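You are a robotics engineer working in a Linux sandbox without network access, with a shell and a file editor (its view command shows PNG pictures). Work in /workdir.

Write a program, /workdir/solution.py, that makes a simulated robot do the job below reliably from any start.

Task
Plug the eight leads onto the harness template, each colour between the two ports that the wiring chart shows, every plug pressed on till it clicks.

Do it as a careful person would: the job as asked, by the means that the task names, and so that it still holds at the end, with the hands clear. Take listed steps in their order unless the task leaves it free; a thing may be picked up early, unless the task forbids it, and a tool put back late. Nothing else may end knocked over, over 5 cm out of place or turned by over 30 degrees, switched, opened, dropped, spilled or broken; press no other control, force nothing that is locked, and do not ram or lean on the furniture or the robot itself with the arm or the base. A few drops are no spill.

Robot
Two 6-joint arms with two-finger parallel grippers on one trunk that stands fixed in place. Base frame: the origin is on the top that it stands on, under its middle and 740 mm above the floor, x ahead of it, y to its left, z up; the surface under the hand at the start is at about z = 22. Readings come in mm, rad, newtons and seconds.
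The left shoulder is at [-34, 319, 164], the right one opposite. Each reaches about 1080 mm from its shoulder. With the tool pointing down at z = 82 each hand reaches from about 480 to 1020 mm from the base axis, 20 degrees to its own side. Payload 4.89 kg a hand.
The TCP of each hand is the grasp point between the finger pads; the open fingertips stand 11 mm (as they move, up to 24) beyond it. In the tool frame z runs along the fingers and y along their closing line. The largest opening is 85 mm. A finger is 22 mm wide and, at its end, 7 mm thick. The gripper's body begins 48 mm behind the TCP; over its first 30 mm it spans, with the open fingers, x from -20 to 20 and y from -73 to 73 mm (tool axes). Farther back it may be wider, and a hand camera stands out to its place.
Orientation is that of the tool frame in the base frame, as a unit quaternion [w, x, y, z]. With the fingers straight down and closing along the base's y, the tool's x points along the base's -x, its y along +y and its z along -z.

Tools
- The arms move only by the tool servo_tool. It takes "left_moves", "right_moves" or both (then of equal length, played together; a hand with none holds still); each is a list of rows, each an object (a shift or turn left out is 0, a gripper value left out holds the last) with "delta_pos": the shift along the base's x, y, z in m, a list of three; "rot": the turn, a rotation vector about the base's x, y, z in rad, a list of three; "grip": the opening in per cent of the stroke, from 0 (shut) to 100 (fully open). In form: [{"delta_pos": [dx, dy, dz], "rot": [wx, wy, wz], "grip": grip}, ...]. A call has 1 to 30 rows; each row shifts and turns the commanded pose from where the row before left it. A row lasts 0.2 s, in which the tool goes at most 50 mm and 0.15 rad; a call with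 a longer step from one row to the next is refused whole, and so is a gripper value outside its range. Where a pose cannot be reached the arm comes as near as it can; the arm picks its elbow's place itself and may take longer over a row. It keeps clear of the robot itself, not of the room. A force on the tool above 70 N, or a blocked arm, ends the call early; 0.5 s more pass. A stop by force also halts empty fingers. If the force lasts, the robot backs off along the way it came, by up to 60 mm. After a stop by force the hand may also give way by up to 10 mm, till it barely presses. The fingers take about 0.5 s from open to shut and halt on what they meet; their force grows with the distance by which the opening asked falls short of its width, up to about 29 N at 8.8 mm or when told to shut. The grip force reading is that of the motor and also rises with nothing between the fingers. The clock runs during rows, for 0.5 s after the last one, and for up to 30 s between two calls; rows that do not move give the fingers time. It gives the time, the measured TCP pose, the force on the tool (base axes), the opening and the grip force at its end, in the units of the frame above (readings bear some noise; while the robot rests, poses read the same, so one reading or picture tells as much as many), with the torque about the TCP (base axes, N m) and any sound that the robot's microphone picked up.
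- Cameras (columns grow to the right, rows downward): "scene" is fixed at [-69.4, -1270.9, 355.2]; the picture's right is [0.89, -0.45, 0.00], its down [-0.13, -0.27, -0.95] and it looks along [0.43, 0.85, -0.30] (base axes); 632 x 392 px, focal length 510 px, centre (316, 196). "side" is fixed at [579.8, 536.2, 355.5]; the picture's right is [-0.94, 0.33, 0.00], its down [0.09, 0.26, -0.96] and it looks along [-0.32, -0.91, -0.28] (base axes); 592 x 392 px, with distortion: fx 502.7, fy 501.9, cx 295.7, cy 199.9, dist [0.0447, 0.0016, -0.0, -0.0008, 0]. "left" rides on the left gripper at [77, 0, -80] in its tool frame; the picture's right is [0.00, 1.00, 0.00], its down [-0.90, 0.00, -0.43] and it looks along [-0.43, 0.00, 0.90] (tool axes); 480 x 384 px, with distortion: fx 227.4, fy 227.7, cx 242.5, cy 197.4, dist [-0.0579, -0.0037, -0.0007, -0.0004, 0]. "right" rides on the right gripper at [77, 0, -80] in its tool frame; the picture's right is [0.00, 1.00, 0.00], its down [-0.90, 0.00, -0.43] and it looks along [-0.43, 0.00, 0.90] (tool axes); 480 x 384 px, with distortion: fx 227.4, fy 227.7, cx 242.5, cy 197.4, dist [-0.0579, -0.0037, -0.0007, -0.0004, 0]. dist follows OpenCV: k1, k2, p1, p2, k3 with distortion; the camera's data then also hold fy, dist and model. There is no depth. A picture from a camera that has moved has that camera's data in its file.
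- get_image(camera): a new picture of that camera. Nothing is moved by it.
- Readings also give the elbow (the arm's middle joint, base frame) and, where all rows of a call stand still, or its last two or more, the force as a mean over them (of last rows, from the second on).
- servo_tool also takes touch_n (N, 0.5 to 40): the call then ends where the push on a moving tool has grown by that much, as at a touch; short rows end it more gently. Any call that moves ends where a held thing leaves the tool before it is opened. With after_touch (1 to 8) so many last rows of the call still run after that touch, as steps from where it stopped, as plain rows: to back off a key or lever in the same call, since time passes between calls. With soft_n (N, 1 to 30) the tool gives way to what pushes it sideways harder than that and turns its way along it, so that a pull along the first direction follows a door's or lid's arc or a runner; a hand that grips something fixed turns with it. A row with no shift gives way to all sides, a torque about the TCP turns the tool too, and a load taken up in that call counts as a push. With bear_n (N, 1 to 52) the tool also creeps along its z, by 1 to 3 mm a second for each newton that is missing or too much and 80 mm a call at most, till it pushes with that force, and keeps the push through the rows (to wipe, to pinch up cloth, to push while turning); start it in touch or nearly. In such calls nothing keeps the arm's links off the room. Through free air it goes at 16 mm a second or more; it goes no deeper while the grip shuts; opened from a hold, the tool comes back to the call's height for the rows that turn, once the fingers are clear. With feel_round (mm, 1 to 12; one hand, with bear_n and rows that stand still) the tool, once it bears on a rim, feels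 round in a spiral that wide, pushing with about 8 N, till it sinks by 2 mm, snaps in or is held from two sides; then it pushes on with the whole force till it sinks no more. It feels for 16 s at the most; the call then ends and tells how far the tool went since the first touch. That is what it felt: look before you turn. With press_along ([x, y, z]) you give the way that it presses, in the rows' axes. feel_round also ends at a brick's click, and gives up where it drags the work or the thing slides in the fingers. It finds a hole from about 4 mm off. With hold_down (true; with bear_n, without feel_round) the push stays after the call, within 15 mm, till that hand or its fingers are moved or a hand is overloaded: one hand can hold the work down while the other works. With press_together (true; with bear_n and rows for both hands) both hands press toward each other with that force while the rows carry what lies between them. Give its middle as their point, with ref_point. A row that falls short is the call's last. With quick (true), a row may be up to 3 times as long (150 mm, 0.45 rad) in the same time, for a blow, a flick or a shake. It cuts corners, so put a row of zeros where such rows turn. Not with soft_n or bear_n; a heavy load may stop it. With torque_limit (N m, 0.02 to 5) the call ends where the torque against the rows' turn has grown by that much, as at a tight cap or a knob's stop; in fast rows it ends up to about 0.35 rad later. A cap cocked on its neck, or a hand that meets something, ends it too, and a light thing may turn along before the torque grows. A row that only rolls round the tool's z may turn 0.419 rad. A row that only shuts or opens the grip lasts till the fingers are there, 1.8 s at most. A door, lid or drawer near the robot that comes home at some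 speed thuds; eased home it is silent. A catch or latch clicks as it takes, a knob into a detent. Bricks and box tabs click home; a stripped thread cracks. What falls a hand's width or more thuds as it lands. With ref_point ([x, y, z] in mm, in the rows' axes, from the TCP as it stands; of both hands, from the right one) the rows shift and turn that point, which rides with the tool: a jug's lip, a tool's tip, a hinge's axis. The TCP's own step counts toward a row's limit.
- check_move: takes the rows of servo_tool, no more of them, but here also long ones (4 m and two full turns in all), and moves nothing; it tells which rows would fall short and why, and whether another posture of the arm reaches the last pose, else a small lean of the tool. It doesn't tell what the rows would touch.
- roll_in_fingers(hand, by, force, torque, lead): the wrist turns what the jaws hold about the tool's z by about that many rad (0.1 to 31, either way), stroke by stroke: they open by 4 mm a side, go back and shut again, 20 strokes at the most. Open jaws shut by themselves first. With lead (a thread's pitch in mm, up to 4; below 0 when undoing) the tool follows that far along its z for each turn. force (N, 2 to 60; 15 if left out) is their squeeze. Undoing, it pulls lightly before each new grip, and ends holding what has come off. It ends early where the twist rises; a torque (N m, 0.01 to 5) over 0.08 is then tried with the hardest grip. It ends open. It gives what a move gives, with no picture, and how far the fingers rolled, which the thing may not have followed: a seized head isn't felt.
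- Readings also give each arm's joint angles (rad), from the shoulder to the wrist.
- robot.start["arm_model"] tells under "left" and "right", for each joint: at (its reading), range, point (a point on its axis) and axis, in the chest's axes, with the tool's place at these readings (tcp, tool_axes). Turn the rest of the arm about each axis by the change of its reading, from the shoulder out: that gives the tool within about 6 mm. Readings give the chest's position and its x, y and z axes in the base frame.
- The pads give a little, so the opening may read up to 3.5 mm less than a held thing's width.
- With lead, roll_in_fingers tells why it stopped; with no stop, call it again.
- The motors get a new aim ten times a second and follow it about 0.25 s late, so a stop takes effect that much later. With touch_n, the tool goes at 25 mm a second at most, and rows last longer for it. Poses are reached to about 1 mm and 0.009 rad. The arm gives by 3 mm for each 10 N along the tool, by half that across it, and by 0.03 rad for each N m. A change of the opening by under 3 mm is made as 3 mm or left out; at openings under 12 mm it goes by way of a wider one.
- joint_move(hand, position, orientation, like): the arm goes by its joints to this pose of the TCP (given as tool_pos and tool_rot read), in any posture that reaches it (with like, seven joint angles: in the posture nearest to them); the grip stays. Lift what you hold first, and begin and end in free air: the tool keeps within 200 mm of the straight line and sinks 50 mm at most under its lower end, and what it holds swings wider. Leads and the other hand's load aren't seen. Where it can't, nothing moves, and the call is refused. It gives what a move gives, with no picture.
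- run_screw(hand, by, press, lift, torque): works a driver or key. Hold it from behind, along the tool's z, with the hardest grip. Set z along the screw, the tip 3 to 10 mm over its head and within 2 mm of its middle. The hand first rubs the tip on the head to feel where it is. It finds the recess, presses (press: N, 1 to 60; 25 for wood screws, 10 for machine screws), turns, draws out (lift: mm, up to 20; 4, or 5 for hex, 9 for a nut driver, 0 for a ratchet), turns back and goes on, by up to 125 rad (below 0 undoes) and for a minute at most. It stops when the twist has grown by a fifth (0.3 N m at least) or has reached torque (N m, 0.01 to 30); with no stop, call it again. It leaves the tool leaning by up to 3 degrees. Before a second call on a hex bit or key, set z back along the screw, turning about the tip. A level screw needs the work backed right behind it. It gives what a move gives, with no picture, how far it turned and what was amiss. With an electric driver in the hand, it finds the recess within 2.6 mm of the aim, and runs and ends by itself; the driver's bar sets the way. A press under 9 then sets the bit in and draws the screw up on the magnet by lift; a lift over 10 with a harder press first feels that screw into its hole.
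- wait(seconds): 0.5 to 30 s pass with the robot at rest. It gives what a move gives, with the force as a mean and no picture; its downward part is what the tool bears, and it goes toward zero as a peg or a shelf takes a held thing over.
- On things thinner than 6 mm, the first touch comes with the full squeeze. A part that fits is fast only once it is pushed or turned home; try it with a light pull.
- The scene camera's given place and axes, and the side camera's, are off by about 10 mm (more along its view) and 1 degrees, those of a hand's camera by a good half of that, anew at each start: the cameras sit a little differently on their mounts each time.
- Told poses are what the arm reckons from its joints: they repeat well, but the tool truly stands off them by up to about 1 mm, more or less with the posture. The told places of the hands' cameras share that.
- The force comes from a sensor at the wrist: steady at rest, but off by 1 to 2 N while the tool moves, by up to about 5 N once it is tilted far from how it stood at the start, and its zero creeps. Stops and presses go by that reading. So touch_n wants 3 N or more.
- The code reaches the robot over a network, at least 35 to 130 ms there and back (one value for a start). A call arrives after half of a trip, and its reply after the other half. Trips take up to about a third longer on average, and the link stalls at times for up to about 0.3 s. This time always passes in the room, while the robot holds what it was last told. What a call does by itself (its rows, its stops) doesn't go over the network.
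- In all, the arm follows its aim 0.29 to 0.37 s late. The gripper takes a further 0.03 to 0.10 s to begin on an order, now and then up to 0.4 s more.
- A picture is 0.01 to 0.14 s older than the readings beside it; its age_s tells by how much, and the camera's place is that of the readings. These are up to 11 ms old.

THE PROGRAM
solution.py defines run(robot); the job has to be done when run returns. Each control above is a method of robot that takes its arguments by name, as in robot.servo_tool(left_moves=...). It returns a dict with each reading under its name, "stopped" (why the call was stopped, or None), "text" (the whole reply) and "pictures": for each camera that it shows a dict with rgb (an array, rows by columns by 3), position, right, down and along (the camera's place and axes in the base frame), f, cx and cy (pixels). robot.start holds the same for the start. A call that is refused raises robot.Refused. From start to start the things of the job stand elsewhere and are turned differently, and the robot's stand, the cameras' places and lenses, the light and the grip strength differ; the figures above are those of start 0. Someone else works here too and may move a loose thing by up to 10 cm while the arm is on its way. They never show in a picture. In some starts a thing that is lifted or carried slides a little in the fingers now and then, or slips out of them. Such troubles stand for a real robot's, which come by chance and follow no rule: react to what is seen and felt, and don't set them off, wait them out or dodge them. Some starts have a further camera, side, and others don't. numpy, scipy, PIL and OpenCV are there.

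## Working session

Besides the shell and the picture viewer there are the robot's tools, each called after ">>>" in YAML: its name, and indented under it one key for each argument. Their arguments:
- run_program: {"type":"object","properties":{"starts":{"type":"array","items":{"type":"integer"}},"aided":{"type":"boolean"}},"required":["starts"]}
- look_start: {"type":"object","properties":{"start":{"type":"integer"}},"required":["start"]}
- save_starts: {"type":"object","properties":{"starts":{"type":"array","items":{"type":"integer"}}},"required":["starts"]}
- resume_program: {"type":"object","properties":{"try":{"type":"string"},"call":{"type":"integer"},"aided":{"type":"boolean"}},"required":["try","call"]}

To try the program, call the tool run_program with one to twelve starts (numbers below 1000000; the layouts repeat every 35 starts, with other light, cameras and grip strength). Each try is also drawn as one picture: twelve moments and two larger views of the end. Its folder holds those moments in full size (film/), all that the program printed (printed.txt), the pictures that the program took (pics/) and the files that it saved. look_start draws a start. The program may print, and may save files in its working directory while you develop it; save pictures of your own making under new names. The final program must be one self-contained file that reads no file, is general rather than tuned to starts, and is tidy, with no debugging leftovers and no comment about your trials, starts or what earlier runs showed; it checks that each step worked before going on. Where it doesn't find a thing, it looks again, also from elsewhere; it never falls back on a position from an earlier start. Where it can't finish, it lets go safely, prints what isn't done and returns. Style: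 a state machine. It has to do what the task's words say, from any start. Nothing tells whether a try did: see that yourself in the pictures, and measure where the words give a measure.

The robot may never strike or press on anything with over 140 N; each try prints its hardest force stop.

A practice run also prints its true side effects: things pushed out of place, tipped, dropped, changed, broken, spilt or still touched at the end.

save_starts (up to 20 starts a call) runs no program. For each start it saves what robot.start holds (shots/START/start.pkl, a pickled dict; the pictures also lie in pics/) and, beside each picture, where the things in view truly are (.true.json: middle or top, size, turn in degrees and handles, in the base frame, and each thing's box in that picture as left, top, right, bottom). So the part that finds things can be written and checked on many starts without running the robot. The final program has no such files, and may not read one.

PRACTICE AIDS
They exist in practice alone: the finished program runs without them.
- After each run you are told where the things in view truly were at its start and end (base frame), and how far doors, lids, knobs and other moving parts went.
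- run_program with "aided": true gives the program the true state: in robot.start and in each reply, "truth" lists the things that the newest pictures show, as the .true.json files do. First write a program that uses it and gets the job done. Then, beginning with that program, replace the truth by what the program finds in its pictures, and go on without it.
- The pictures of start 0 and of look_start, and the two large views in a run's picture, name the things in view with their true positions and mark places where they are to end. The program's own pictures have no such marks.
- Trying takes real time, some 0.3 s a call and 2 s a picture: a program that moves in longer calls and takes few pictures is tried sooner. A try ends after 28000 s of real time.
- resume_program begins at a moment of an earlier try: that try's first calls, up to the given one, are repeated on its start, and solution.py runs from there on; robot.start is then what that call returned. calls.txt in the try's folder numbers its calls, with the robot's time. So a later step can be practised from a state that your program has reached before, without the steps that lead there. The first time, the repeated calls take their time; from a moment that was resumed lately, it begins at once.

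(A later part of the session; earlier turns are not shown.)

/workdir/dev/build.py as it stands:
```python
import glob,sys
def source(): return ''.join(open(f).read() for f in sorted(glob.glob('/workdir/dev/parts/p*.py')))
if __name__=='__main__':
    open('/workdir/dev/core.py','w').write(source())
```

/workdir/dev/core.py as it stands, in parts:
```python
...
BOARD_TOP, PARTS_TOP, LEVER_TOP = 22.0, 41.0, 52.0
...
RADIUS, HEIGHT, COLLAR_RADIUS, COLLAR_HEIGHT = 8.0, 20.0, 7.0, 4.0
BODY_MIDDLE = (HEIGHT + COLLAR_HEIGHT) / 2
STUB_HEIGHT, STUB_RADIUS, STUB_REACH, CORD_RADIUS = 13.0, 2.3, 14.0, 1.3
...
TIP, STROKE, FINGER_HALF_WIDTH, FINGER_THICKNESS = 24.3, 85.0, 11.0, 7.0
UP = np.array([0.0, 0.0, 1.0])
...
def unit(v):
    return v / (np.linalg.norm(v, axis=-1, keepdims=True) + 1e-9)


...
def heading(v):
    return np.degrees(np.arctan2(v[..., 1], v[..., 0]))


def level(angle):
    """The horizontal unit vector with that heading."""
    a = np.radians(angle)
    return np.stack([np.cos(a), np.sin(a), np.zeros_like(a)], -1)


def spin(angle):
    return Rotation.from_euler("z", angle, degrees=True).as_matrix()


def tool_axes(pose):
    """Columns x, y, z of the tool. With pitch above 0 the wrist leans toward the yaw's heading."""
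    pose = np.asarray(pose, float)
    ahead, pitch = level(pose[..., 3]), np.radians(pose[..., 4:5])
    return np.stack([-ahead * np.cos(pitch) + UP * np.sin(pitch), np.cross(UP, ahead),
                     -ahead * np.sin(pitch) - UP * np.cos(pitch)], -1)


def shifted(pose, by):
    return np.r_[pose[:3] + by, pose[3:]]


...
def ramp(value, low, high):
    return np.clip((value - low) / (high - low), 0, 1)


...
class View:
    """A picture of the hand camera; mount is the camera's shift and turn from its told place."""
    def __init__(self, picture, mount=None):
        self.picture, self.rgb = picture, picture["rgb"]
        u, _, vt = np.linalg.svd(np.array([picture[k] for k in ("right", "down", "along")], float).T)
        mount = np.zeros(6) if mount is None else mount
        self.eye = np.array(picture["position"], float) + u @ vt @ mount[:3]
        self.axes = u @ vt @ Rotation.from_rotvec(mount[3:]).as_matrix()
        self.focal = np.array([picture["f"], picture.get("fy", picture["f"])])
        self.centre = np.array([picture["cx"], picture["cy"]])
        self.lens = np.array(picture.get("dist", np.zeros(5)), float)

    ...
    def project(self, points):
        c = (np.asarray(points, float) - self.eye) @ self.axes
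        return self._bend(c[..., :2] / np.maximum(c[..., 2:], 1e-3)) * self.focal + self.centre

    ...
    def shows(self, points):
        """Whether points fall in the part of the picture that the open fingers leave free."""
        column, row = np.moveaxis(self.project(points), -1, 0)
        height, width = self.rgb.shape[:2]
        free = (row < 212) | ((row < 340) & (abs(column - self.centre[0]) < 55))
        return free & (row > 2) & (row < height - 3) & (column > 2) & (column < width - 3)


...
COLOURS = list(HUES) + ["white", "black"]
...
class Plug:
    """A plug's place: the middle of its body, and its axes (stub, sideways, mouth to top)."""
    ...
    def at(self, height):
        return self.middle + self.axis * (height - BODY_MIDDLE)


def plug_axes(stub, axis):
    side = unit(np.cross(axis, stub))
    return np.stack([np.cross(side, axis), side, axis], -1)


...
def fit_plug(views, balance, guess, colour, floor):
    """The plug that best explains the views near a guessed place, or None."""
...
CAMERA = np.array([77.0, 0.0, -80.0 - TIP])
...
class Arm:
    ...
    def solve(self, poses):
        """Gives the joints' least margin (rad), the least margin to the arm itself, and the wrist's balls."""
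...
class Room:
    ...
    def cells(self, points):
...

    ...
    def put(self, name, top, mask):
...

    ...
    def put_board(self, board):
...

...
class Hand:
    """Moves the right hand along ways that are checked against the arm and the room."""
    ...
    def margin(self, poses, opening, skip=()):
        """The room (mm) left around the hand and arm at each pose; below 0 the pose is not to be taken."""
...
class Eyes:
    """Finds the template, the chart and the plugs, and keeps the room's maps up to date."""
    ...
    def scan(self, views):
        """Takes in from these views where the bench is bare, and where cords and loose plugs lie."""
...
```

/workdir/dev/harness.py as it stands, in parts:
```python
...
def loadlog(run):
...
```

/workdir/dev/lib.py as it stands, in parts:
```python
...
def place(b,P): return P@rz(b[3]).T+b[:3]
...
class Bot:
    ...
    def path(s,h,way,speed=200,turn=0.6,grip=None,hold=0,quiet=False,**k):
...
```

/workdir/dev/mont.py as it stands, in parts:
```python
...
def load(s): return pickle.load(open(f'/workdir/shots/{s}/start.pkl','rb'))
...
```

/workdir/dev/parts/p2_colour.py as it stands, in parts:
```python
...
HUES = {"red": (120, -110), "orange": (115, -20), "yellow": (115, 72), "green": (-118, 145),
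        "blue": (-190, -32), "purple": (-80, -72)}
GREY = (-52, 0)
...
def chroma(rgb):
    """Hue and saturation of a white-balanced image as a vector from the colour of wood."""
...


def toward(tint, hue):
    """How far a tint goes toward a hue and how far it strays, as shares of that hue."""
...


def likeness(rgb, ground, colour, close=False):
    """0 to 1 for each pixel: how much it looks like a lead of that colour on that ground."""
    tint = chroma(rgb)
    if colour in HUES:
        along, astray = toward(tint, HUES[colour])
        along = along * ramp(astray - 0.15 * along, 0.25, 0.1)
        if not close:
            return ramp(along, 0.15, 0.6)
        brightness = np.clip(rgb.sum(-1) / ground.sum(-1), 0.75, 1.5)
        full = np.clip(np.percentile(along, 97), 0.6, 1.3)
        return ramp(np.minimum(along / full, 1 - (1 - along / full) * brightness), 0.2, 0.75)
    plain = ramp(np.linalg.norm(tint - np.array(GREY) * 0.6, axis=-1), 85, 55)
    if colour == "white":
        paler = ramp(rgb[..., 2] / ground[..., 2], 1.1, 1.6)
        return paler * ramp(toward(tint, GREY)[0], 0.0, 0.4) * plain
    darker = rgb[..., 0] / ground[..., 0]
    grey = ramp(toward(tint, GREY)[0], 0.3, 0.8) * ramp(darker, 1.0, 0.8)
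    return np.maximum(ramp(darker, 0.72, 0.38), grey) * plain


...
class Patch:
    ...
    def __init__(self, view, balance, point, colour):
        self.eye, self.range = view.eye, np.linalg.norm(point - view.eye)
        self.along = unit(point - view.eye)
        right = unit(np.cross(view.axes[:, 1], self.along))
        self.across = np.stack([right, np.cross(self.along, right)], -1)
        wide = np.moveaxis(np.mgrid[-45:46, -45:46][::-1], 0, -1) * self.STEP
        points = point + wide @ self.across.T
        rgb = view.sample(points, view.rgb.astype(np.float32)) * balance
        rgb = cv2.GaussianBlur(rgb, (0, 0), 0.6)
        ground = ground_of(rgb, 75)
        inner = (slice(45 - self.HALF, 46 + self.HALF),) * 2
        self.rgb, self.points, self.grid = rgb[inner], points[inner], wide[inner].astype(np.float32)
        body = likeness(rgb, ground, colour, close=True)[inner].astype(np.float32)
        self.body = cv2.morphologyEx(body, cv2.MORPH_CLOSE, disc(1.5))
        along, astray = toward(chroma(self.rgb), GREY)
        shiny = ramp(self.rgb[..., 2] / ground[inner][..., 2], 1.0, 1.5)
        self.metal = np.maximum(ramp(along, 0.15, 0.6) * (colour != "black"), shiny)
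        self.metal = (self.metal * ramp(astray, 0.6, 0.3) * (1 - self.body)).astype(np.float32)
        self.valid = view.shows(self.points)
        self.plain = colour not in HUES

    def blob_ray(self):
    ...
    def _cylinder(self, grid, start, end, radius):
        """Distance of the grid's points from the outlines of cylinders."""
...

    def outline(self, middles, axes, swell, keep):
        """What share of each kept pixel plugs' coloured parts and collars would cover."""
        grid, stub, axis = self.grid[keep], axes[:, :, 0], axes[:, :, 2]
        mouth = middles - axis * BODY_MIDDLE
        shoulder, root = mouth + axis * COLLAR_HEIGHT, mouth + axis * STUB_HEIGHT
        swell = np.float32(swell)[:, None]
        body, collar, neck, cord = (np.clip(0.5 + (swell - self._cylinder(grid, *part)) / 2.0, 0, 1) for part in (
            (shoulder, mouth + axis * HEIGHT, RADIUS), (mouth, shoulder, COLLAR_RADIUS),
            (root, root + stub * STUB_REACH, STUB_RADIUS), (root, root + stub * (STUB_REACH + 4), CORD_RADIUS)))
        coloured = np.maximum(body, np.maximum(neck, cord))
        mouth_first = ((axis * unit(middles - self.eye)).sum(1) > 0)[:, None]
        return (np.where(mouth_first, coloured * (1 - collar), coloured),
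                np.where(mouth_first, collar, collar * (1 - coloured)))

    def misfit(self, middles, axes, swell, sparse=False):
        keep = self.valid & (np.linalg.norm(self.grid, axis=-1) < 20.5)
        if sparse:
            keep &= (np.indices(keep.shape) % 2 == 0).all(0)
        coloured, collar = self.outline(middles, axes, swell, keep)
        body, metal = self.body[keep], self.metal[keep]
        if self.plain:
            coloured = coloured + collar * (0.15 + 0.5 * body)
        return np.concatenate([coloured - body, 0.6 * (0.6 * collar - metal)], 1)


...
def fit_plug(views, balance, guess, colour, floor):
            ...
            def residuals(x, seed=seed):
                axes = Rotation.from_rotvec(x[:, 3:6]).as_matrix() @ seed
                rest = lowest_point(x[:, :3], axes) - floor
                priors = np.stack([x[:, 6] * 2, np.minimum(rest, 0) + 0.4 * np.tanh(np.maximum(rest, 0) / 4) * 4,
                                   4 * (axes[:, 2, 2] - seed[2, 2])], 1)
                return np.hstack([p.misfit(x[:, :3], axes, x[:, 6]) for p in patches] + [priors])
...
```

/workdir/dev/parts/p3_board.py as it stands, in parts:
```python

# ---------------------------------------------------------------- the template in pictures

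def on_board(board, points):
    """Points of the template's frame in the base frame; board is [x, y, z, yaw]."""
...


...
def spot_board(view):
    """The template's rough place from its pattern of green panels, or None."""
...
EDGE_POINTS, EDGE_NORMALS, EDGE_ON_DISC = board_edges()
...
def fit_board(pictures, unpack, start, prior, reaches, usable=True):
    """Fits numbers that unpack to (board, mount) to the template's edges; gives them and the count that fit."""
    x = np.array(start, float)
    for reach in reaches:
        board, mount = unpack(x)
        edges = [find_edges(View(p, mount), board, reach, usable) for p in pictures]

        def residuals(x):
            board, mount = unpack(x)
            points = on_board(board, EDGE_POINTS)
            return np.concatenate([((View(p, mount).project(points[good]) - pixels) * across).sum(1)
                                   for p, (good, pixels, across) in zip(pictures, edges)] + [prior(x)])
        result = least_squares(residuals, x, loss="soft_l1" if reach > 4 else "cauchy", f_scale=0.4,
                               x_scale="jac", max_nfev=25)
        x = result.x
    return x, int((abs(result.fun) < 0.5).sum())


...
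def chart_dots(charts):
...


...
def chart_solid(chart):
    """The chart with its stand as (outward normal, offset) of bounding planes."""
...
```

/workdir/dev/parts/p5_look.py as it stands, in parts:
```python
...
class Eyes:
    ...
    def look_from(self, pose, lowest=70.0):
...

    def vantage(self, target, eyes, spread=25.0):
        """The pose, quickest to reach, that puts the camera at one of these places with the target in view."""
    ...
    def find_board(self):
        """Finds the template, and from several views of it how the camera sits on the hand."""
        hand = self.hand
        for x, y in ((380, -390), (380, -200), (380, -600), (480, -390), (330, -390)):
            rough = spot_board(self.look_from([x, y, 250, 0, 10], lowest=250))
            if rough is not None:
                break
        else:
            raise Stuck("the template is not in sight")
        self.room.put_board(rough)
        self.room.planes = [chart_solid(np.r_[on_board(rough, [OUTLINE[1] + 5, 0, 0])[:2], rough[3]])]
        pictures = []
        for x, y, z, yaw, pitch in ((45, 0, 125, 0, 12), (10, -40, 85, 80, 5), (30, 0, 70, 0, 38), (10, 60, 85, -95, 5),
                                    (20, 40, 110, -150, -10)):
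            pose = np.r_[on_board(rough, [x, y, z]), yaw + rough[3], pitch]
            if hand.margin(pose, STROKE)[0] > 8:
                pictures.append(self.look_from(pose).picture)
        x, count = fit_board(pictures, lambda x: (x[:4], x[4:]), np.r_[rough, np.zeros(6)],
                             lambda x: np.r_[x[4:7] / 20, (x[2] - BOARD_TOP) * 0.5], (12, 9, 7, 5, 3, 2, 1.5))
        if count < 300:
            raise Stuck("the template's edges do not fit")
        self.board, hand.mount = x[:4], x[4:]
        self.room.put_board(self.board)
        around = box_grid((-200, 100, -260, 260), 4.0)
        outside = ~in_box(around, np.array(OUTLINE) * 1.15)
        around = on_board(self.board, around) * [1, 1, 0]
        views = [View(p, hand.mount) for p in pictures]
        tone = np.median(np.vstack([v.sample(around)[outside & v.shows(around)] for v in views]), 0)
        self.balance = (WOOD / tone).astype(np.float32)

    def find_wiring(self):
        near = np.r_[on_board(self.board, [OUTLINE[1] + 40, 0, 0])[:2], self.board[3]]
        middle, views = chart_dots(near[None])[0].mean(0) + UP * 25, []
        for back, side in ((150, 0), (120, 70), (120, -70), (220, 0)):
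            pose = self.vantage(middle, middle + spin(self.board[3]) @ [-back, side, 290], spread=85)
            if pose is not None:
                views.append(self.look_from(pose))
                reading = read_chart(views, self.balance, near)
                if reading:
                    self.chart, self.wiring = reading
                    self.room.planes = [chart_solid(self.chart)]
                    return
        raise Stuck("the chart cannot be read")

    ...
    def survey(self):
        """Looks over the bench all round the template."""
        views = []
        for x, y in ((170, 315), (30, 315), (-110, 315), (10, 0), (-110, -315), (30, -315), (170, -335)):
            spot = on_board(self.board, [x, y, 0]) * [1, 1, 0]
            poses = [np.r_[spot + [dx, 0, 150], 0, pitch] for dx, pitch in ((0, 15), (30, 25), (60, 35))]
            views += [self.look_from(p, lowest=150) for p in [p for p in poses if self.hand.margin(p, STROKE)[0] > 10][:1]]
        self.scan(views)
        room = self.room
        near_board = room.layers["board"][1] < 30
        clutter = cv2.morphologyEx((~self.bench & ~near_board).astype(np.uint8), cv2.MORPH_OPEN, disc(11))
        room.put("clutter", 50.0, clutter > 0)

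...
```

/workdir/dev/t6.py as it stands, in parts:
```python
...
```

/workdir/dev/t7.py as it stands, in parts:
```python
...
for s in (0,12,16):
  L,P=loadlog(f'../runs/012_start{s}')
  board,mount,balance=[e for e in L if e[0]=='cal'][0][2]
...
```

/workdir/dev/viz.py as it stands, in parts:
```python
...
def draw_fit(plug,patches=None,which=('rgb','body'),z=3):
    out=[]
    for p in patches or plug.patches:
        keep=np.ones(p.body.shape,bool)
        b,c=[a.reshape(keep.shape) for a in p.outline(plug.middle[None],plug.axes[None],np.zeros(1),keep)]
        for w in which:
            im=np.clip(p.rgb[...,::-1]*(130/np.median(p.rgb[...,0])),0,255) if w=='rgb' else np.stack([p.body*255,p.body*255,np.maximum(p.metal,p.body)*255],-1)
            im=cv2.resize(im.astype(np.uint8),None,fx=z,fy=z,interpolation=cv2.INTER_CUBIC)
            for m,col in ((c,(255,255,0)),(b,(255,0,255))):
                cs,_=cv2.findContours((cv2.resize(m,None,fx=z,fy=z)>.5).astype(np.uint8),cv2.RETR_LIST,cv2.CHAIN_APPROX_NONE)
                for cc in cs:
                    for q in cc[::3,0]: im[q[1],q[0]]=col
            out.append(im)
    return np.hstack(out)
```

View /workdir/dev/a.png

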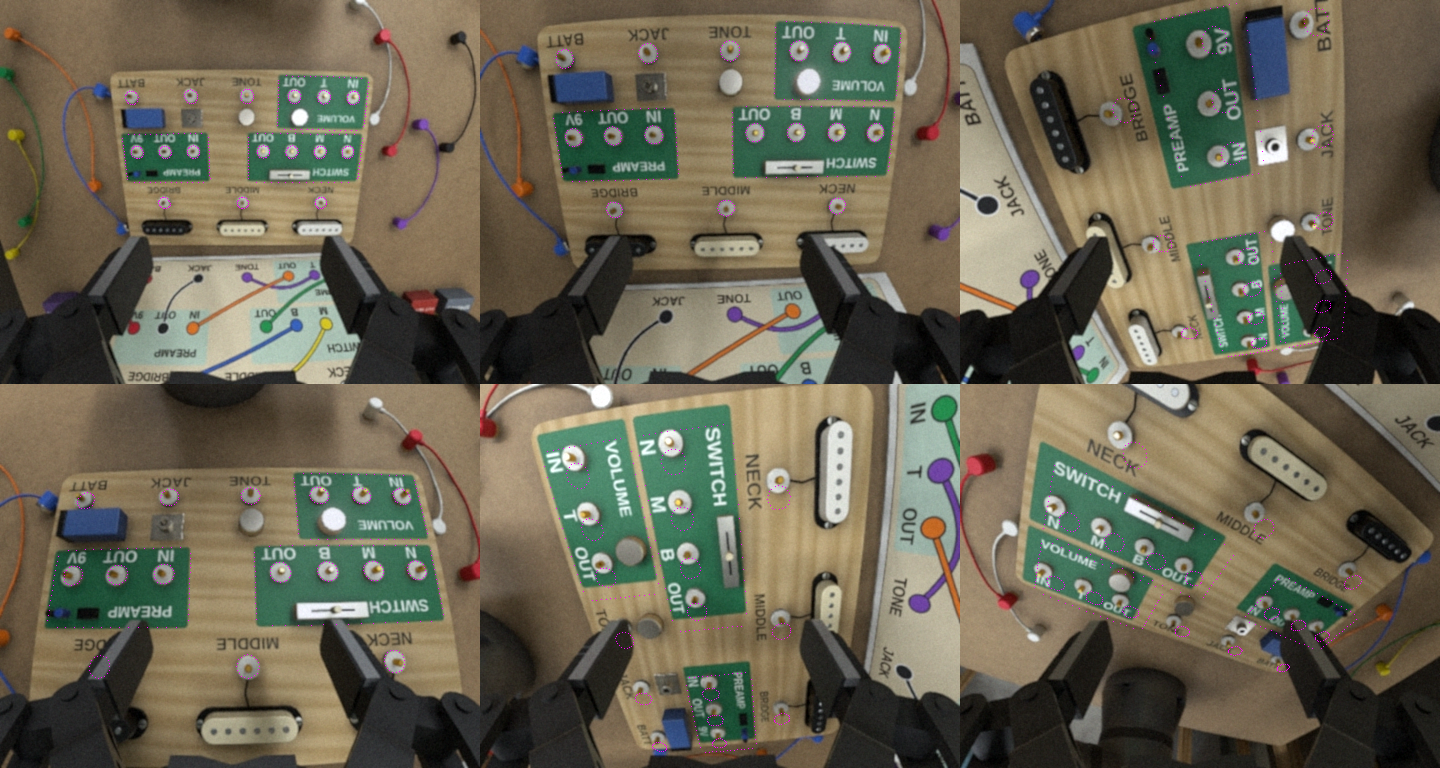

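```bash
cd /workdir/dev; python - <<'E'
def sub(f,a,b):
    s=open(f).read(); assert s.count(a)==1,(f,a,s.count(a)); open(f,'w').write(s.replace(a,b))
f='parts/p2_colour.py'
sub(f,'''        paler = ramp(rgb[..., 2] / ground[..., 2], 1.1, 1.6)
        return paler * ramp(toward(tint, GREY)[0], 0.0, 0.4) * plain''','''        paler = (rgb[..., 2] / ground[..., 2] - 1) * ramp(toward(tint, GREY)[0], 0.0, 0.4) * plain
        full = np.clip(np.percentile(paler, 97), 0.4, 1.6) if close else 0.7
        return ramp(paler / full, 0.15, 0.8)''')
sub(f,'''        along, astray = toward(chroma(self.rgb), GREY)
''','''        along, astray = toward(chroma(self.rgb), GREY)
        along -= np.clip(toward(chroma(ground[inner]), GREY)[0], 0, 0.5)
''')
sub(f,'''        self.plain = colour not in HUES
''','''        self.colour = colour
''')
sub(f,'''    def outline(self, middles, axes, swell, keep):
        """What share of each kept pixel plugs' coloured parts and collars would cover."""
        grid, stub, axis = self.grid[keep], axes[:, :, 0], axes[:, :, 2]
        mouth = middles - axis * BODY_MIDDLE
        shoulder, root = mouth + axis * COLLAR_HEIGHT, mouth + axis * STUB_HEIGHT
        swell = np.float32(swell)[:, None]
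        body, collar, neck, cord = (np.clip(0.5 + (swell - self._cylinder(grid, *part)) / 2.0, 0, 1) for part in (
            (shoulder, mouth + axis * HEIGHT, RADIUS), (mouth, shoulder, COLLAR_RADIUS),
            (root, root + stub * STUB_REACH, STUB_RADIUS), (root, root + stub * (STUB_REACH + 4), CORD_RADIUS)))
        coloured = np.maximum(body, np.maximum(neck, cord))
        mouth_first = ((axis * unit(middles - self.eye)).sum(1) > 0)[:, None]
        return (np.where(mouth_first, coloured * (1 - collar), coloured),
                np.where(mouth_first, collar, collar * (1 - coloured)))
''','''    def outline(self, middles, axes, swell, keep):
        """What share of each kept pixel plugs' coloured parts, their collars and their lit parts would cover."""
        grid, stub, axis = self.grid[keep], axes[:, :, 0], axes[:, :, 2]
        mouth = middles - axis * BODY_MIDDLE
        shoulder, root, top = (mouth + axis * height for height in (COLLAR_HEIGHT, STUB_HEIGHT, HEIGHT))

        def cover(*cylinder):
            return np.clip(0.5 + (np.float32(swell)[:, None] - self._cylinder(grid, *cylinder)) / 2.0, 0, 1)
        body, collar = cover(shoulder, top, RADIUS), cover(mouth, shoulder, COLLAR_RADIUS)
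        neck = np.maximum(cover(root, root + stub * STUB_REACH, STUB_RADIUS),
                          cover(root, root + stub * (STUB_REACH + 4), CORD_RADIUS))
        coloured = lit = np.maximum(body, neck)
        if self.colour == "white":
            ridge, upright = 4 * unit(UP - axis * axis[:, 2:]), ramp(axis[:, 2:], 0.5, 0.8)
            lit = (upright * cover(top - axis * 0.2, top, RADIUS)
                   + ramp(abs(axis[:, 2:]), 0.8, 0.5) * cover(shoulder + axis + ridge, top - axis + ridge, 4.5))
            lit = np.maximum(lit, 0.6 * neck * (1 - body))
        mouth_first = ((axis * unit(middles - self.eye)).sum(1) > 0)[:, None]
        in_front = np.where(mouth_first, 1 - collar, 1)
        return coloured * in_front, np.where(mouth_first, collar, collar * (1 - coloured)), lit * in_front
''')
sub(f,'''        coloured, collar = self.outline(middles, axes, swell, keep)
        body, metal = self.body[keep], self.metal[keep]
        if self.plain:
            coloured = coloured + collar * (0.15 + 0.5 * body)
        return np.concatenate([coloured - body, 0.6 * (0.6 * collar - metal)], 1)''','''        coloured, collar, lit = self.outline(middles, axes, swell, keep)
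        body, metal = self.body[keep], self.metal[keep]
        shaded = (coloured - lit) * (0.15 + 0.6 * body)
        if self.colour not in HUES:
            lit = lit + shaded + collar * (0.15 + 0.5 * body)
        return np.concatenate([lit - body, 0.6 * (0.6 * collar - metal) * (1 - (shaded > 0) * coloured)], 1)''')
sub(f,'''np.minimum(rest, 0) + 0.4 * np.tanh(np.maximum(rest, 0) / 4) * 4,''','''3 * np.minimum(rest, 0) + 7 * np.tanh(np.maximum(rest, 0) / 4),''')
f='parts/p3_board.py'
sub(f,'''gives them and the count that fit."""''','''gives them and the share that fit."""''')
sub(f,'''    return x, int((abs(result.fun) < 0.5).sum())''','''    in_view = sum((View(p, mount).shows(on_board(board, EDGE_POINTS)) & usable).sum() for p in pictures)
    return x, (abs(result.fun) < 0.5).sum() / max(in_view, 50)''')
f='parts/p5_look.py'
sub(f,'''            rough = spot_board(self.look_from([x, y, 250, 0, 10], lowest=250))
''','''            first = self.look_from([x, y, 250, 0, 10], lowest=250)
            rough = spot_board(first)
''')
sub(f,'''        pictures = []
''','''        pictures = [first.picture]
''')
sub(f,'''        x, count = fit_board(pictures, lambda x: (x[:4], x[4:]), np.r_[rough, np.zeros(6)],
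                             lambda x: np.r_[x[4:7] / 20, (x[2] - BOARD_TOP) * 0.5], (12, 9, 7, 5, 3, 2, 1.5))
        if count < 300:
''','''        fits = [fit_board(pictures, lambda x: (x[:4], x[4:]), np.r_[shifted(rough, first.axes @ shift), shift, 0, 0, 0],
                          lambda x: np.r_[x[4:7] / 20, (x[2] - BOARD_TOP) * 0.5], (12, 9, 7, 5, 3, 2, 1.5))
                for shift in itertools.product((-9, 0, 9), (-9, 0, 9), (0,))]
        x, share = max(fits, key=lambda fit: fit[1])
        if share < 0.4:
''')
sub(f,'''        middle, views = chart_dots(near[None])[0].mean(0) + UP * 25, []
        for back, side in ((150, 0), (120, 70), (120, -70), (220, 0)):
            pose = self.vantage(middle, middle + spin(self.board[3]) @ [-back, side, 290], spread=85)
            if pose is not None:
''','''        views = []
        for x, y, z, yaw, pitch in ((70, 0, 250, -175, 25), (70, 90, 220, -165, 25), (70, -90, 220, -180, 25),
                                    (20, 0, 250, 0, -25), (40, 0, 300, -175, 15)):
            pose = np.r_[on_board(self.board, [x, y, z]), yaw + self.board[3], pitch]
            if self.hand.margin(pose, STROKE)[0] > 10:
''')
s=open('viz.py').read().replace("b,c=[a.reshape","b,c,_=[a.reshape"); open('viz.py','w').write(s)
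E
python build.py; python t7.py | sed 's/np.float64//g' | cut -c1-60,140-330
cat > t9.py <<'E'
from viz import *
import pickle
st=pickle.load(open('../shots/4/start.pkl','rb'))
class R: start=st
H=Hand(R); 
for bx in (320,371):
  board=np.array([bx,-385,22,0.]); H.room.put_board(board); H.room.planes=[chart_solid(np.r_[bx+137,-385,0])]
  pic=st['pictures']['right']
  for x, y, z, yaw, pitch in ((70, 0, 250, -175, 25), (70, 90, 220, -165, 25), (70, -90, 220, -180, 25),(20, 0, 250, 0, -25), (40, 0, 300, -175, 15),(110,0,260,-175,20),(110,0,260,-175,15),(110,0,260,-175,25)):
    pose=np.r_[on_board(board,[x,y,z]),yaw,pitch]; ax=tool_axes(pose)
    p=dict(pic); p['position']=pose[:3]+ax@CAMERA; p['right']=ax@[0,1,0]; p['down']=ax@[-.9,0,-.43]; p['along']=ax@[-.43,0,.9]
    v=View(p); d=chart_dots(np.array([[bx+160,-385,0.]]))
    print(bx,pose,H.margin(pose,85),[a[0].round(1) for a in H.arm.solve(pose[None])[:2]],v.shows(d).sum(),v.project(d[0]).min(0),v.project(d[0]).max(0))
E
python t9.py
```

```text
0 {'name': 'white plug', 'centre': [315.0, -176.0, 10.0], 'srray([ 315.4, -176.5,   12.4]), (6.555933944811249), (0.9040171487411884))
0 {'name': 'white plug', 'centre': [176.0, -98.0, 10.0], 'siray([173.1, -96. ,  12.7]), (10.6097975050005), (0.9083467696496451))
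12 {'name': 'white plug', 'centre': [301.0, -188.0, 10.0], '(array([ 297. , -189.8,   11.8]), (7.099652575036887), (0.6823253162000431))
12 {'name': 'white plug', 'centre': [145.0, -223.0, 10.0], 'array([ 152.5, -224.7,   11.9]), (13.658424630959837), (0.8333411964494291))
16 {'name': 'white plug', 'centre': [296.0, -59.0, 10.0], 'srray([294.2, -59.8,  12.1]), (3.9422547161208836), (0.9290073592379209))
16 {'name': 'white plug', 'centre': [453.0, -93.0, 10.0], 'sarray([453.5, -94.4,  12.2]), (5.3238604320465654), (0.931357203115874))
320 [ 390. -385.  272. -175.   25.] [43.3] [np.float64(0.5), np.float64(53.8)] 16 [130.   26.4] [379.8 149.6]
320 [ 390. -295.  242. -165.   25.] [25.6] [np.float64(0.3), np.float64(52.0)] 15 [214.6   7.3] [504. 183.]
320 [ 390. -475.  242. -180.   25.] [41.7] [np.float64(0.5), np.float64(56.0)] 16 [20.4 10.9] [304.1 136.8]
320 [ 340. -385.  272.    0.  -25.] [0.1] [np.float64(0.1), np.float64(54.4)] 14 [148.4 168.6] [336.5 258.5]
320 [ 360. -385.  322. -175.   15.] [40.9] [np.float64(0.5), np.float64(50.8)] 14 [137.8 -12.2] [373.2 107.6]
320 [ 430. -385.  282. -175.   20.] [31.4] [np.float64(0.4), np.float64(51.4)] 16 [126.4  52.3] [379.4 161.8]
320 [ 430. -385.  282. -175.   15.] [28.7] [np.float64(0.3), np.float64(50.1)] 16 [121.7  35.3] [386.8 148.3]
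320 [ 430. -385.  282. -175.   25.] [34.2] [np.float64(0.4), np.float64(52.9)] 16 [130.5  68.3] [373.  175.1]
371 [ 441. -385.  272. -175.   25.] [32.3] [np.float64(0.4), np.float64(52.7)] 16 [130.   26.4] [379.8 149.6]
371 [ 441. -295.  242. -165.   25.] [22.2] [np.float64(0.3), np.float64(51.6)] 15 [214.6   7.3] [504. 183.]
371 [ 441. -475.  242. -180.   25.] [46.4] [np.float64(0.5), np.float64(54.6)] 16 [20.4 10.9] [304.1 136.8]
371 [ 391. -385.  272.    0.  -25.] [46.9] [np.float64(0.5), np.float64(52.5)] 14 [148.4 168.6] [336.5 258.5]
371 [ 411. -385.  322. -175.   15.] [31.3] [np.float64(0.4), np.float64(50.2)] 14 [137.8 -12.2] [373.2 107.6]
371 [ 481. -385.  282. -175.   20.] [25.] [np.float64(0.3), np.float64(50.8)] 16 [126.4  52.3] [379.4 161.8]
371 [ 481. -385.  282. -175.   15.] [23.3] [np.float64(0.3), np.float64(49.7)] 16 [121.7  35.3] [386.8 148.3]
371 [ 481. -385.  282. -175.   25.] [26.7] [np.float64(0.3), np.float64(52.1)] 16 [130.5  68.3] [373.  175.1]
```

View /workdir/dev/a.png

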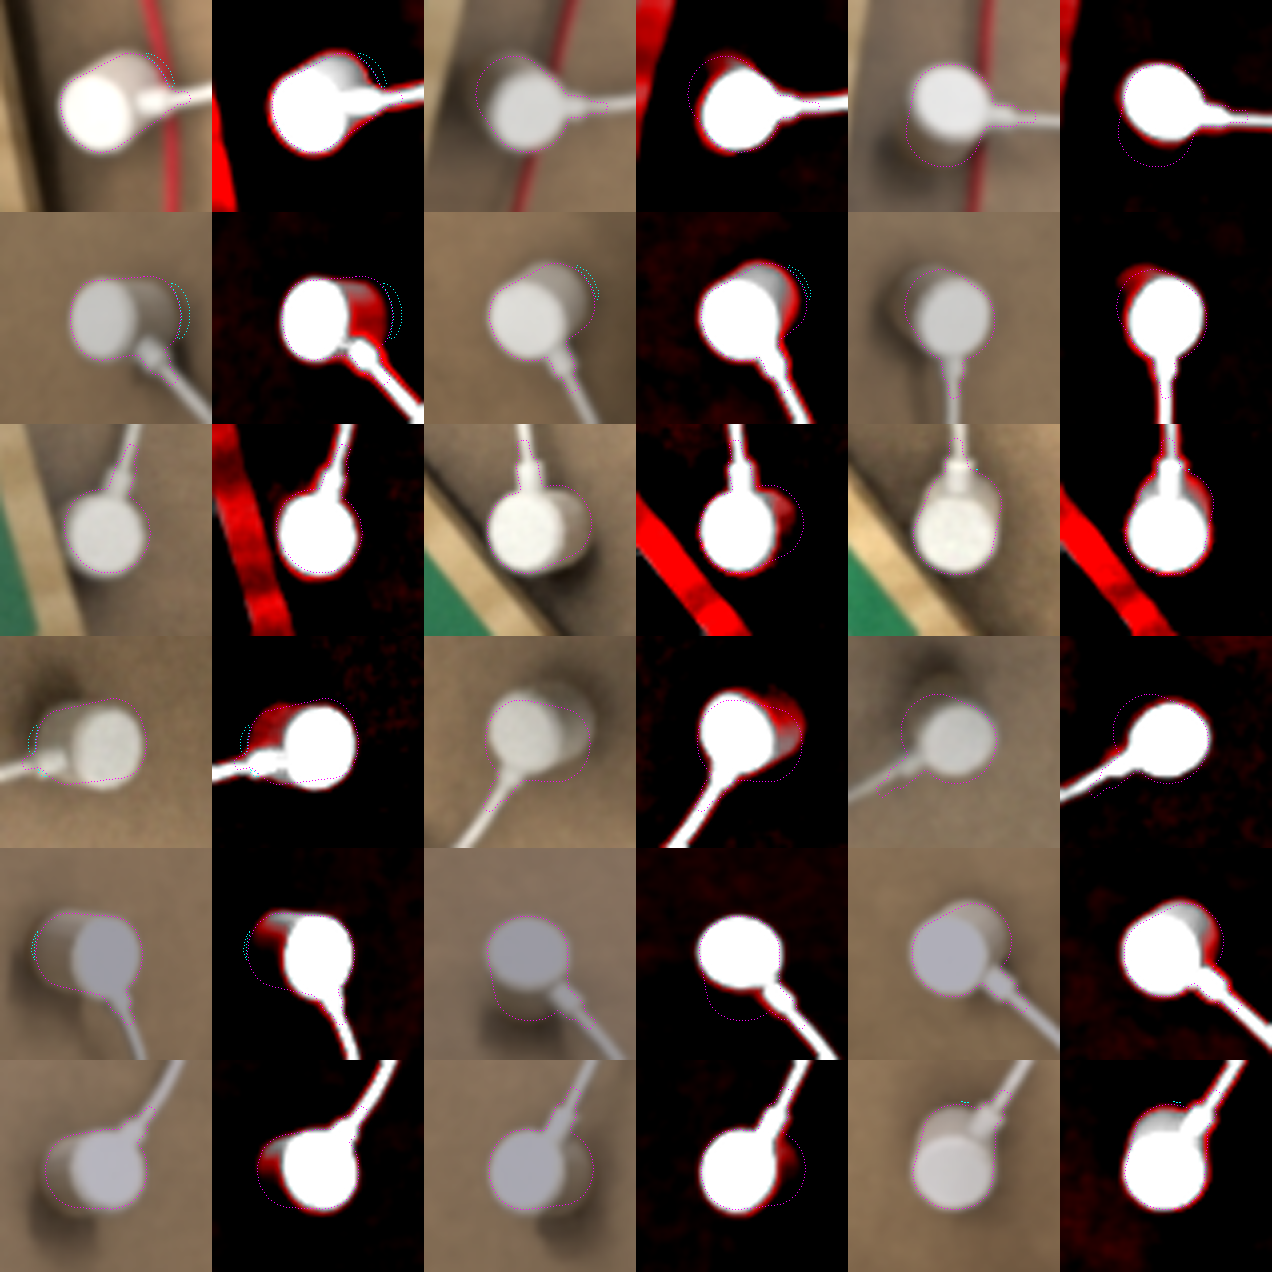

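```bash
cd /workdir/dev; cat > ed.py <<'E'
def sub(f,a,b):
    f='/workdir/dev/parts/'+f if not f.startswith('/') else f
    import glob
    f=glob.glob(f+'*')[0] if not f.endswith('.py') else f
    s=open(f).read(); assert s.count(a)==1,(f,a,s.count(a)); open(f,'w').write(s.replace(a,b))
E
python - <<'E'
from ed import sub
sub('p2','''                priors = np.stack([x[:, 6] * 2, 3 * np.minimum(rest, 0) + 7 * np.tanh(np.maximum(rest, 0) / 4),
                                   4 * (axes[:, 2, 2] - seed[2, 2])], 1)
''','''                askew = axes[:, 2:, 2] * axes[:, :2, 2]
                priors = np.column_stack([x[:, 6] * 2, 3 * np.minimum(rest, 0) + 7 * np.tanh(np.maximum(rest, 0) / 4),
                                          7 * askew / np.hypot(0.1, np.linalg.norm(askew, axis=1, keepdims=True))])
''')
sub('p5','''((70, 0, 250, -175, 25), (70, 90, 220, -165, 25), (70, -90, 220, -180, 25),
                                    (20, 0, 250, 0, -25), (40, 0, 300, -175, 15)):''','''((90, 0, 250, -175, 25), (80, 60, 220, -165, 25), (80, -60, 220, -180, 25),
                                    (40, 0, 280, -175, 30)):''')
E
python build.py; python t7.py | sed 's/np.float64//g' | cut -c1-3,140-330; python t6.py 16 | cut -c1-150
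cat > t10.py <<'E'
from viz import *
from harness import loadlog
import pickle
from scipy.sparse.csgraph import dijkstra
from scipy.sparse import coo_matrix
from scipy.interpolate import splprep,splev
st=pickle.load(open('../shots/4/start.pkl','rb'))
class R: start=st
for s in (0,16):
    L,P=loadlog(f'../runs/012_start{s}')
    board,mount,balance=[e for e in L if e[0]=='cal'][0][2]
    sv=[e for e in L if e[0]=='survey'][0]
    ns=[n for n in P.order if n<=sv[1]][-7:]
    H=Hand(R); E=Eyes(H); E.board=board; E.balance=balance; H.room.put_board(board)
    E.scan([View(P[n],mount) for n in ns])
    pl={c:[] for c in COLOURS}
    for e in L:
        if e[0]=='exam':
            c,p,nn=e[2]; f=fit_plug([View(P[n],mount) for n in nn],balance,p,c,0.)
            if f and f.match>0.72: pl[c].append(f)
    im=np.zeros(E.bare.shape+(3,),np.uint8); im[E.bare]=(60,80,100)
    cols=dict(red=(0,0,255),orange=(0,128,255),yellow=(0,255,255),green=(0,255,0),blue=(255,0,0),purple=(255,0,160),white=(255,255,255),black=(140,140,140))
    for c in COLOURS:
        im[E.cords[c]]=cols[c]
        if len(pl[c])!=2: print(s,c,len(pl[c])); continue
        m=E.cords[c]; cost=np.where(m,1,8.); idx=np.arange(m.size).reshape(m.shape); I=[];J=[];W=[]
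        for dx,dy in((0,1),(1,0),(1,1),(1,-1)):
            a=idx[1:-1,1:-1]; b=np.roll(idx,(-dx,-dy),(0,1))[1:-1,1:-1]; I+=[a.ravel()];J+=[b.ravel()];W+=[(cost.ravel()[a]+cost.ravel()[b]).ravel()*np.hypot(dx,dy)]
        G=coo_matrix((np.concatenate(W),(np.concatenate(I),np.concatenate(J))),shape=(m.size,)*2)
        ends=[idx[H.room.cells(f.at(13)+14*f.stub)] for f in pl[c]]
        d,pr=dijkstra(G,False,ends[0],True); path=[ends[1]]
        while path[-1]!=ends[0]: path.append(pr[path[-1]])
        pts=H.room.grid.reshape(-1,3)[path]; q=np.vstack([pts[::10],pts[-1:]])
        print(s,c,round(np.linalg.norm(np.diff(q,axis=0),axis=1).sum()+28),round(np.linalg.norm(pl[c][0].middle-pl[c][1].middle)),[round(f.tilt) for f in pl[c]])
    cv2.imwrite(f'm{s}.png',im[::-1,::-1])
cv2.imwrite('a.png',np.vstack([cv2.imread('m0.png'),cv2.imread('m16.png')]))
E
python t10.py
```

```text
0 {rray([ 315.4, -177.1,   11.9]), (0.636267428567597), (0.9068180330110577))
0 {ray([173.2, -97.1,  11.9]), (0.6215796706062259), (0.9212165646697607))
12 (array([ 297.3, -190.3,   11.6]), (0.23129522734430885), (0.6876202423975009))
12 array([ 152.5, -225.5,   11.3]), (1.08016606493433), (0.8285528864673395))
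16 rray([294.1, -60.1,  12. ]), (0.8047105893866353), (0.9255992522364913))
16 array([453.7, -94.8,  12.1]), (0.9682944558210455), (0.9277229075325292))
orange [ 499.2 -719.9   11.7] tilt 1 stub 136/0 match 0.96 [(59, 1), (280, 88), (352, 89), (391, 89)] None
green [ 386.3 -742.3    8.3] tilt 92 stub 0/-8 match 0.73 [(486, 92), (633, 90), (661, 0), (668, 91)] (array([-1.3, -1.7,  0. ]), {'yaw': -4.0, 'tilt'
yellow [ 298.  -750.6    8.6] tilt 89 stub -136/2 match 0.86 [(230, 89), (343, 89), (385, 3), (387, 89)] (array([-1.2, -0.9,  0.3]), {'yaw': -134.0, '
green [ 175.2 -738.    12.1] tilt 0 stub 11/0 match 0.96 [(63, 0), (276, 90), (290, 91), (295, 91)] (array([-2.2, -0.6, -0.1]), {'yaw': 13.0, 'tilt': 
orange [ 246.  -683.9   11.6] tilt 0 stub 27/0 match 0.96 [(68, 0), (262, 90), (304, 91), (304, 91)] None
blue [ 287.8 -584.3   12. ] tilt 0 stub 24/0 match 0.85 [(239, 0), (431, 92), (464, 89), (465, 89)] (array([-1.5, -1.9, -0. ]), {'yaw': 25.0, 'tilt': 
black [ 273.3 -570.    15.4] tilt 177 stub -12/1 match 0.30 [(737, 177), (930, 0), (942, 89), (942, 90)] None
yellow [ 432.3 -704.7    8.8] tilt 90 stub 36/1 match 0.78 [(349, 90), (467, 91), (509, 1), (511, 92)] (array([-1.6, -1.7,  1.2]), {'yaw': 32.0, 'tilt
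red [ 372.2 -187.7   12. ] tilt 1 stub 157/0 match 0.76 [(312, 1), (472, 89), (473, 90), (538, 91)] None
red [ 215.2 -227.7    9.1] tilt 91 stub 119/-10 match 0.76 [(369, 91), (502, 91), (503, 91), (556, 1)] None
white [294.1 -60.1  12. ] tilt 1 stub 37/1 match 0.93 [(81, 1), (193, 89), (201, 90), (220, 90)] (array([-0.5, -0.7, -0.1]), {'yaw': 38.0, 'tilt': 0})
purple [329.2  33.6  12.1] tilt 0 stub 53/0 match 0.94 [(87, 0), (256, 91), (328, 90), (366, 90)] (array([-0. , -1. , -0.1]), {'yaw': 54.0, 'tilt': 0}
black [374.9 -53.2  11.6] tilt 1 stub 123/-0 match 0.86 [(224, 1), (373, 90), (375, 90), (431, 178)] None
white [453.7 -94.8  12.1] tilt 1 stub 118/1 match 0.93 [(81, 1), (191, 90), (191, 90), (194, 89)] (array([ 0.7, -0.9, -0.1]), {'yaw': 118.0, 'tilt': 0
purple [490.8   8.2  12.4] tilt 1 stub 109/1 match 0.94 [(87, 1), (319, 90), (349, 90), (351, 89)] (array([ 0.2, -1. , -0.4]), {'yaw': 108.0, 'tilt': 
blue [490.7  10.4  11. ] none
white [508.3 110.6  17. ] tilt 179 stub -156/-0 match 0.59 [(719, 179), (827, 45), (927, 91), (1044, 90)] (array([ -52.6, -202.4,   -9. ]), {'yaw': 11
white [493.8 112.8  11.2] tilt 144 stub -176/34 match 0.68 [(599, 144), (1154, 57), (1167, 46), (1290, 92)] (array([ -39.5, -205.3,   -4.5]), {'yaw': 
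white [509.7 198.2   8.3] tilt 90 stub -167/9 match 0.85 [(376, 90), (546, 90), (546, 90), (597, 92)] (array([ -54.2, -288.6,    1.2]), {'yaw': 118.0,
black [245.4  83.4   7.2] tilt 91 stub -3/49 match 0.72 [(662, 91), (774, 89), (776, 91), (801, 90)] None
black [211.3 -53.8  11.2] tilt 1 stub 56/-0 match 0.93 [(112, 1), (250, 90), (252, 91), (253, 90)] None
0 red 183 165 [91, 92]
0 orange 278 256 [0, 0]
0 yellow 239 197 [91, 0]
0 green 262 242 [1, 0]
0 blue 304 250 [92, 1]
0 purple 210 164 [1, 1]
0 white 5
0 black 203 164 [1, 1]
16 red 186 162 [1, 91]
16 orange 277 256 [1, 0]
16 yellow 203 142 [89, 90]
16 green 249 211 [92, 0]
16 blue 1
16 purple 211 164 [0, 1]
16 white 3
16 black 3
```

View /workdir/dev/a.png

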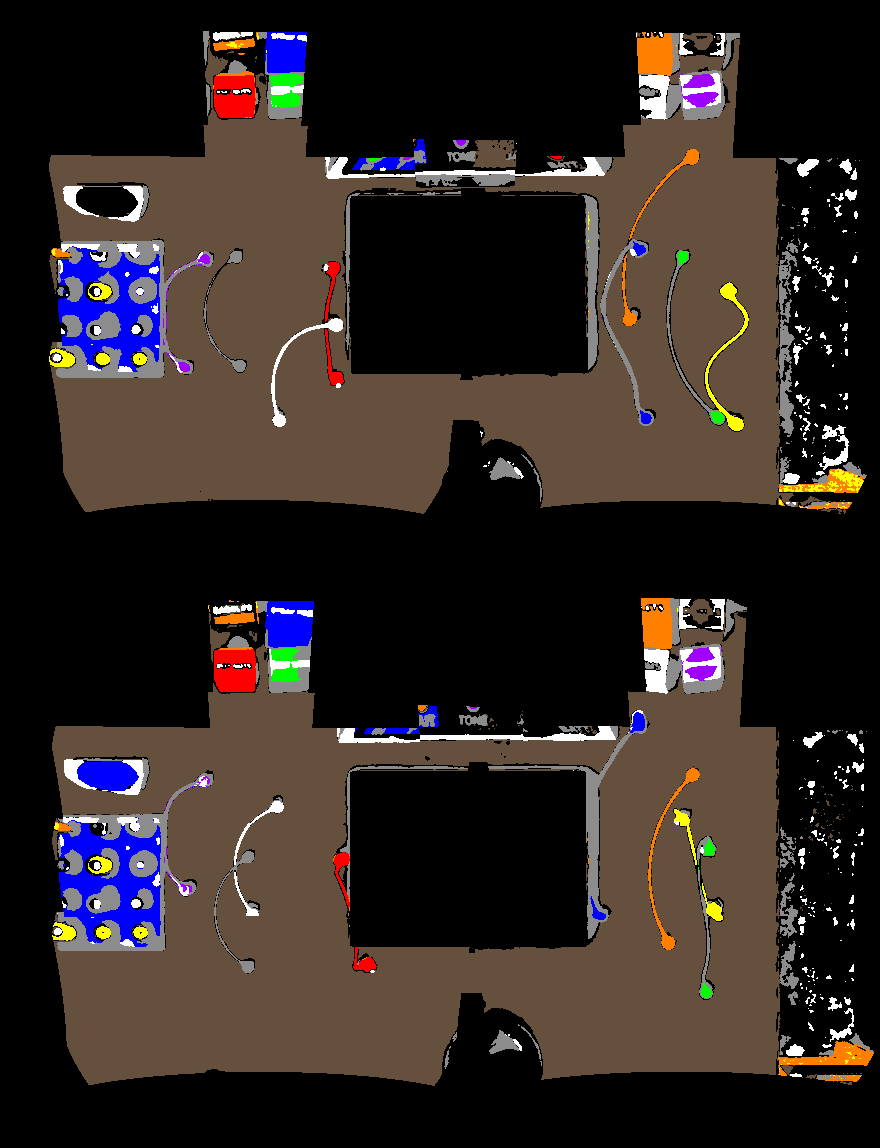

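```bash
cd /workdir/dev; cat > parts/p6_plan.py <<'E'


# ---------------------------------------------------------------- grasps

@dataclass
class Grasp:
    """A hold across a plug's body, and how the plug then sits in the hand."""
    pose: np.ndarray
    opening: float
    mouth: np.ndarray   # from the fingertips, in tool axes
    pitch: float        # at which the held plug is upright
    stub: float         # the stub's heading from the yaw, with the plug upright
    cost: float

    def over(self, place, yaw):
        """The pose that holds the plug upright with its mouth at that place."""
        return np.r_[place - tool_axes([0, 0, 0, yaw, self.pitch]) @ self.mouth, yaw, self.pitch]


def hold_across(plug, floor, yaw, pitch, shy=STUB_RADIUS + 0.2):
    """The grasp at that yaw and pitch whose pads cover most of the body, or None."""
    axes = tool_axes([0, 0, 0, yaw, pitch])
    axis, stub = plug.axis @ axes, plug.stub @ axes
    axis = unit(axis * [1, 0, 1])
    middles = np.stack(np.meshgrid(np.arange(-12, 12.1, 0.5), 0, np.arange(-12, 8.1, 0.5)), -1).reshape(-1, 3)
    corners = np.array([[-FINGER_HALF_WIDTH, 0, 0], [FINGER_HALF_WIDTH, 0, 0]]) - middles[:, None]
    lying, in_the_way = plug.tilt > 60, abs(stub[1]) > 0.7
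    fits = plug.middle[2] + (corners @ axes[2]).min(1) >= floor + (1.5 if lying else 4.5)
    fits &= BODY_MIDDLE + (corners @ axis).min(1) >= (1.0 if lying else 4.0)
    if in_the_way:
        root = axis * (STUB_HEIGHT - BODY_MIDDLE) - 3.7 * lying * axes[2]
        fits &= middles[:, 2] + root[2] >= shy
    line = middles[:, None] + axis * (np.arange(COLLAR_HEIGHT + 0.5, HEIGHT) - BODY_MIDDLE)[:, None]
    covered = ramp(np.minimum(-line[..., 2], FINGER_HALF_WIDTH - abs(line[..., 0])), 0, 3).sum(1)
    covered = np.where(fits, covered - 0.01 * abs(middles[:, 0]), 0)
    if covered.max() < 2.5:
        return None
    middle = middles[covered.argmax()]
    upright = np.degrees(np.arctan2(axis[0], -axis[2]))
    stub = tool_axes([0, 0, 0, 0, upright]) @ stub
    askew = np.degrees(np.arcsin(min(abs(stub[1]), 1)))
    if not in_the_way:
        stub[1] = np.clip(stub[1], -0.45 * abs(stub[0]), 0.45 * abs(stub[0]))
    cost = (14 - covered.max()) / 5 + (upright / 30) ** 2 + (min(askew, 45) / 25) ** 2
    return Grasp(np.r_[plug.middle - axes @ middle, yaw, pitch], 30.0 + 6 * (askew > 30), middle - axis * BODY_MIDDLE,
                 upright, heading(stub), cost)
E
python - <<'E'
from ed import sub
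sub('p5','''        room.put("clutter", 50.0, clutter > 0)
''','''        room.put("clutter", 50.0, clutter > 0)
        for places in self.loose.values():
            places[:] = [p for p in places if room.layers["clutter"][1][room.cells(p)] > 6]
''')
E
python build.py
cat > t11.py <<'E'
from viz import *
up=Plug(np.array([0,0,12.]),plug_axes(level(0.),UP))
for p in (0,15,30,45,60,-30):
    g=hold_across(up,0,0,p); print(p,g)
for r in (0,90):
  ly=Plug(np.array([0,0,8.]),plug_axes(np.array([0,np.cos(np.radians(r)),np.sin(np.radians(r))]),level(0.)))
  for y,p in ((0,55),(0,60),(180,-30),(180,-35)):
    g=hold_across(ly,0,y,p); print(r,y,p,g, g and g.over(np.array([0,0,26.]),0))
E
python t11.py | sed 's/np.float64//g; s/array//g' | cut -c1-250
```

```text
0 Grasp(pose=([0. , 0. , 4.5, 0. , 0. ]), opening=(30.0), mouth=([0. , 0. , 4.5]), pitch=(0.0), stub=(0.0), cost=(-1.3000001075624823e-09))
15 Grasp(pose=([-8. ,  0. ,  7.4,  0. , 15. ]), opening=(30.0), mouth=([-9.6,  0. ,  5.1]), pitch=(14.999999999999998), stub=(0.0), cost=(0.4255184078554567))
30 Grasp(pose=([-8.6,  0. , 10.1,  0. , 30. ]), opening=(30.0), mouth=([-12.5,   0. ,   4.4]), pitch=(29.999999999999996), stub=(0.0), cost=(1.182294609760254))
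45 Grasp(pose=([-7.4,  0. , 12.4,  0. , 45. ]), opening=(30.0), mouth=([-14. ,   0. ,   3.5]), pitch=(45.0), stub=(0.0), cost=(2.470475707305921))
60 Grasp(pose=([-6.4,  0. , 14.1,  0. , 60. ]), opening=(30.0), mouth=([-15.4,   0. ,   1.5]), pitch=(59.99999999999999), stub=(0.0), cost=(4.1792946097602535))
-30 Grasp(pose=([  8.6,   0. ,  10.1,   0. , -30. ]), opening=(30.0), mouth=([12.5,  0. ,  4.4]), pitch=(-29.999999999999996), stub=(0.0), cost=(1.182294609760254))
0 0 55 Grasp(pose=([-0.2,  0. , 10.9,  0. , 55. ]), opening=(36.0), mouth=([ 4.4,  0. , 11.3]), pitch=(-35.0), stub=(90.0), cost=(6.532704680682224)) [ -2.9   0.   37.8   0.  -35. ]
0 0 60 Grasp(pose=([ 0.5,  0. , 11.2,  0. , 60. ]), opening=(36.0), mouth=([ 3.5,  0. , 12.4]), pitch=(-30.00000000000001), stub=(90.0), cost=(6.254572903553694)) [ -3.2   0.   38.5   0.  -30. ]
0 180 -30 Grasp(pose=([  0.,   0.,   8., 180., -30.]), opening=(36.0), mouth=([-10.4,   0. ,   6. ]), pitch=(60.00000000000001), stub=(-90.0), cost=(9.040000000600003)) [ 0.  0. 38.  0. 60.]
0 180 -35 Grasp(pose=([  0.3,  -0. ,   8.4, 180. , -35. ]), opening=(36.0), mouth=([-9.8,  0. ,  7.4]), pitch=(55.00000000000001), stub=(-90.0), cost=(8.498605269370731)) [ 0.4  0.  38.3  0.  55. ]
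90 0 55 Grasp(pose=([-4.2,  0. , 10.5,  0. , 55. ]), opening=(30.0), mouth=([2.4, 0. , 7.8]), pitch=(-35.0), stub=(180.0), cost=(2.5206976555170666)) [ -2.5   0.   33.8   0.  -35. ]
90 0 60 Grasp(pose=([-5.3,  0. , 11.3,  0. , 60. ]), opening=(30.0), mouth=([0.5, 0. , 7.4]), pitch=(-30.00000000000001), stub=(180.0), cost=(2.0208076202255247)) [ -3.3   0.   32.7   0.  -30. ]
90 180 -30 Grasp(pose=([ -0.5,   0. ,   7.1, 180. , -30. ]), opening=(30.0), mouth=([-10.4,   0. ,   5. ]), pitch=(60.00000000000001), stub=(-3.508354649267438e-15), cost=(5.400000000200002)) [-0.9  0.  37.5  0.  60. ]
90 180 -35 Grasp(pose=([ -1.8,   0. ,   8. , 180. , -35. ]), opening=(30.0), mouth=([-8.3,  0. ,  5.9]), pitch=(55.00000000000001), stub=(-3.508354649267438e-15), cost=(4.7351817051482)) [ 0.   0.  36.2  0.  55. ]
```

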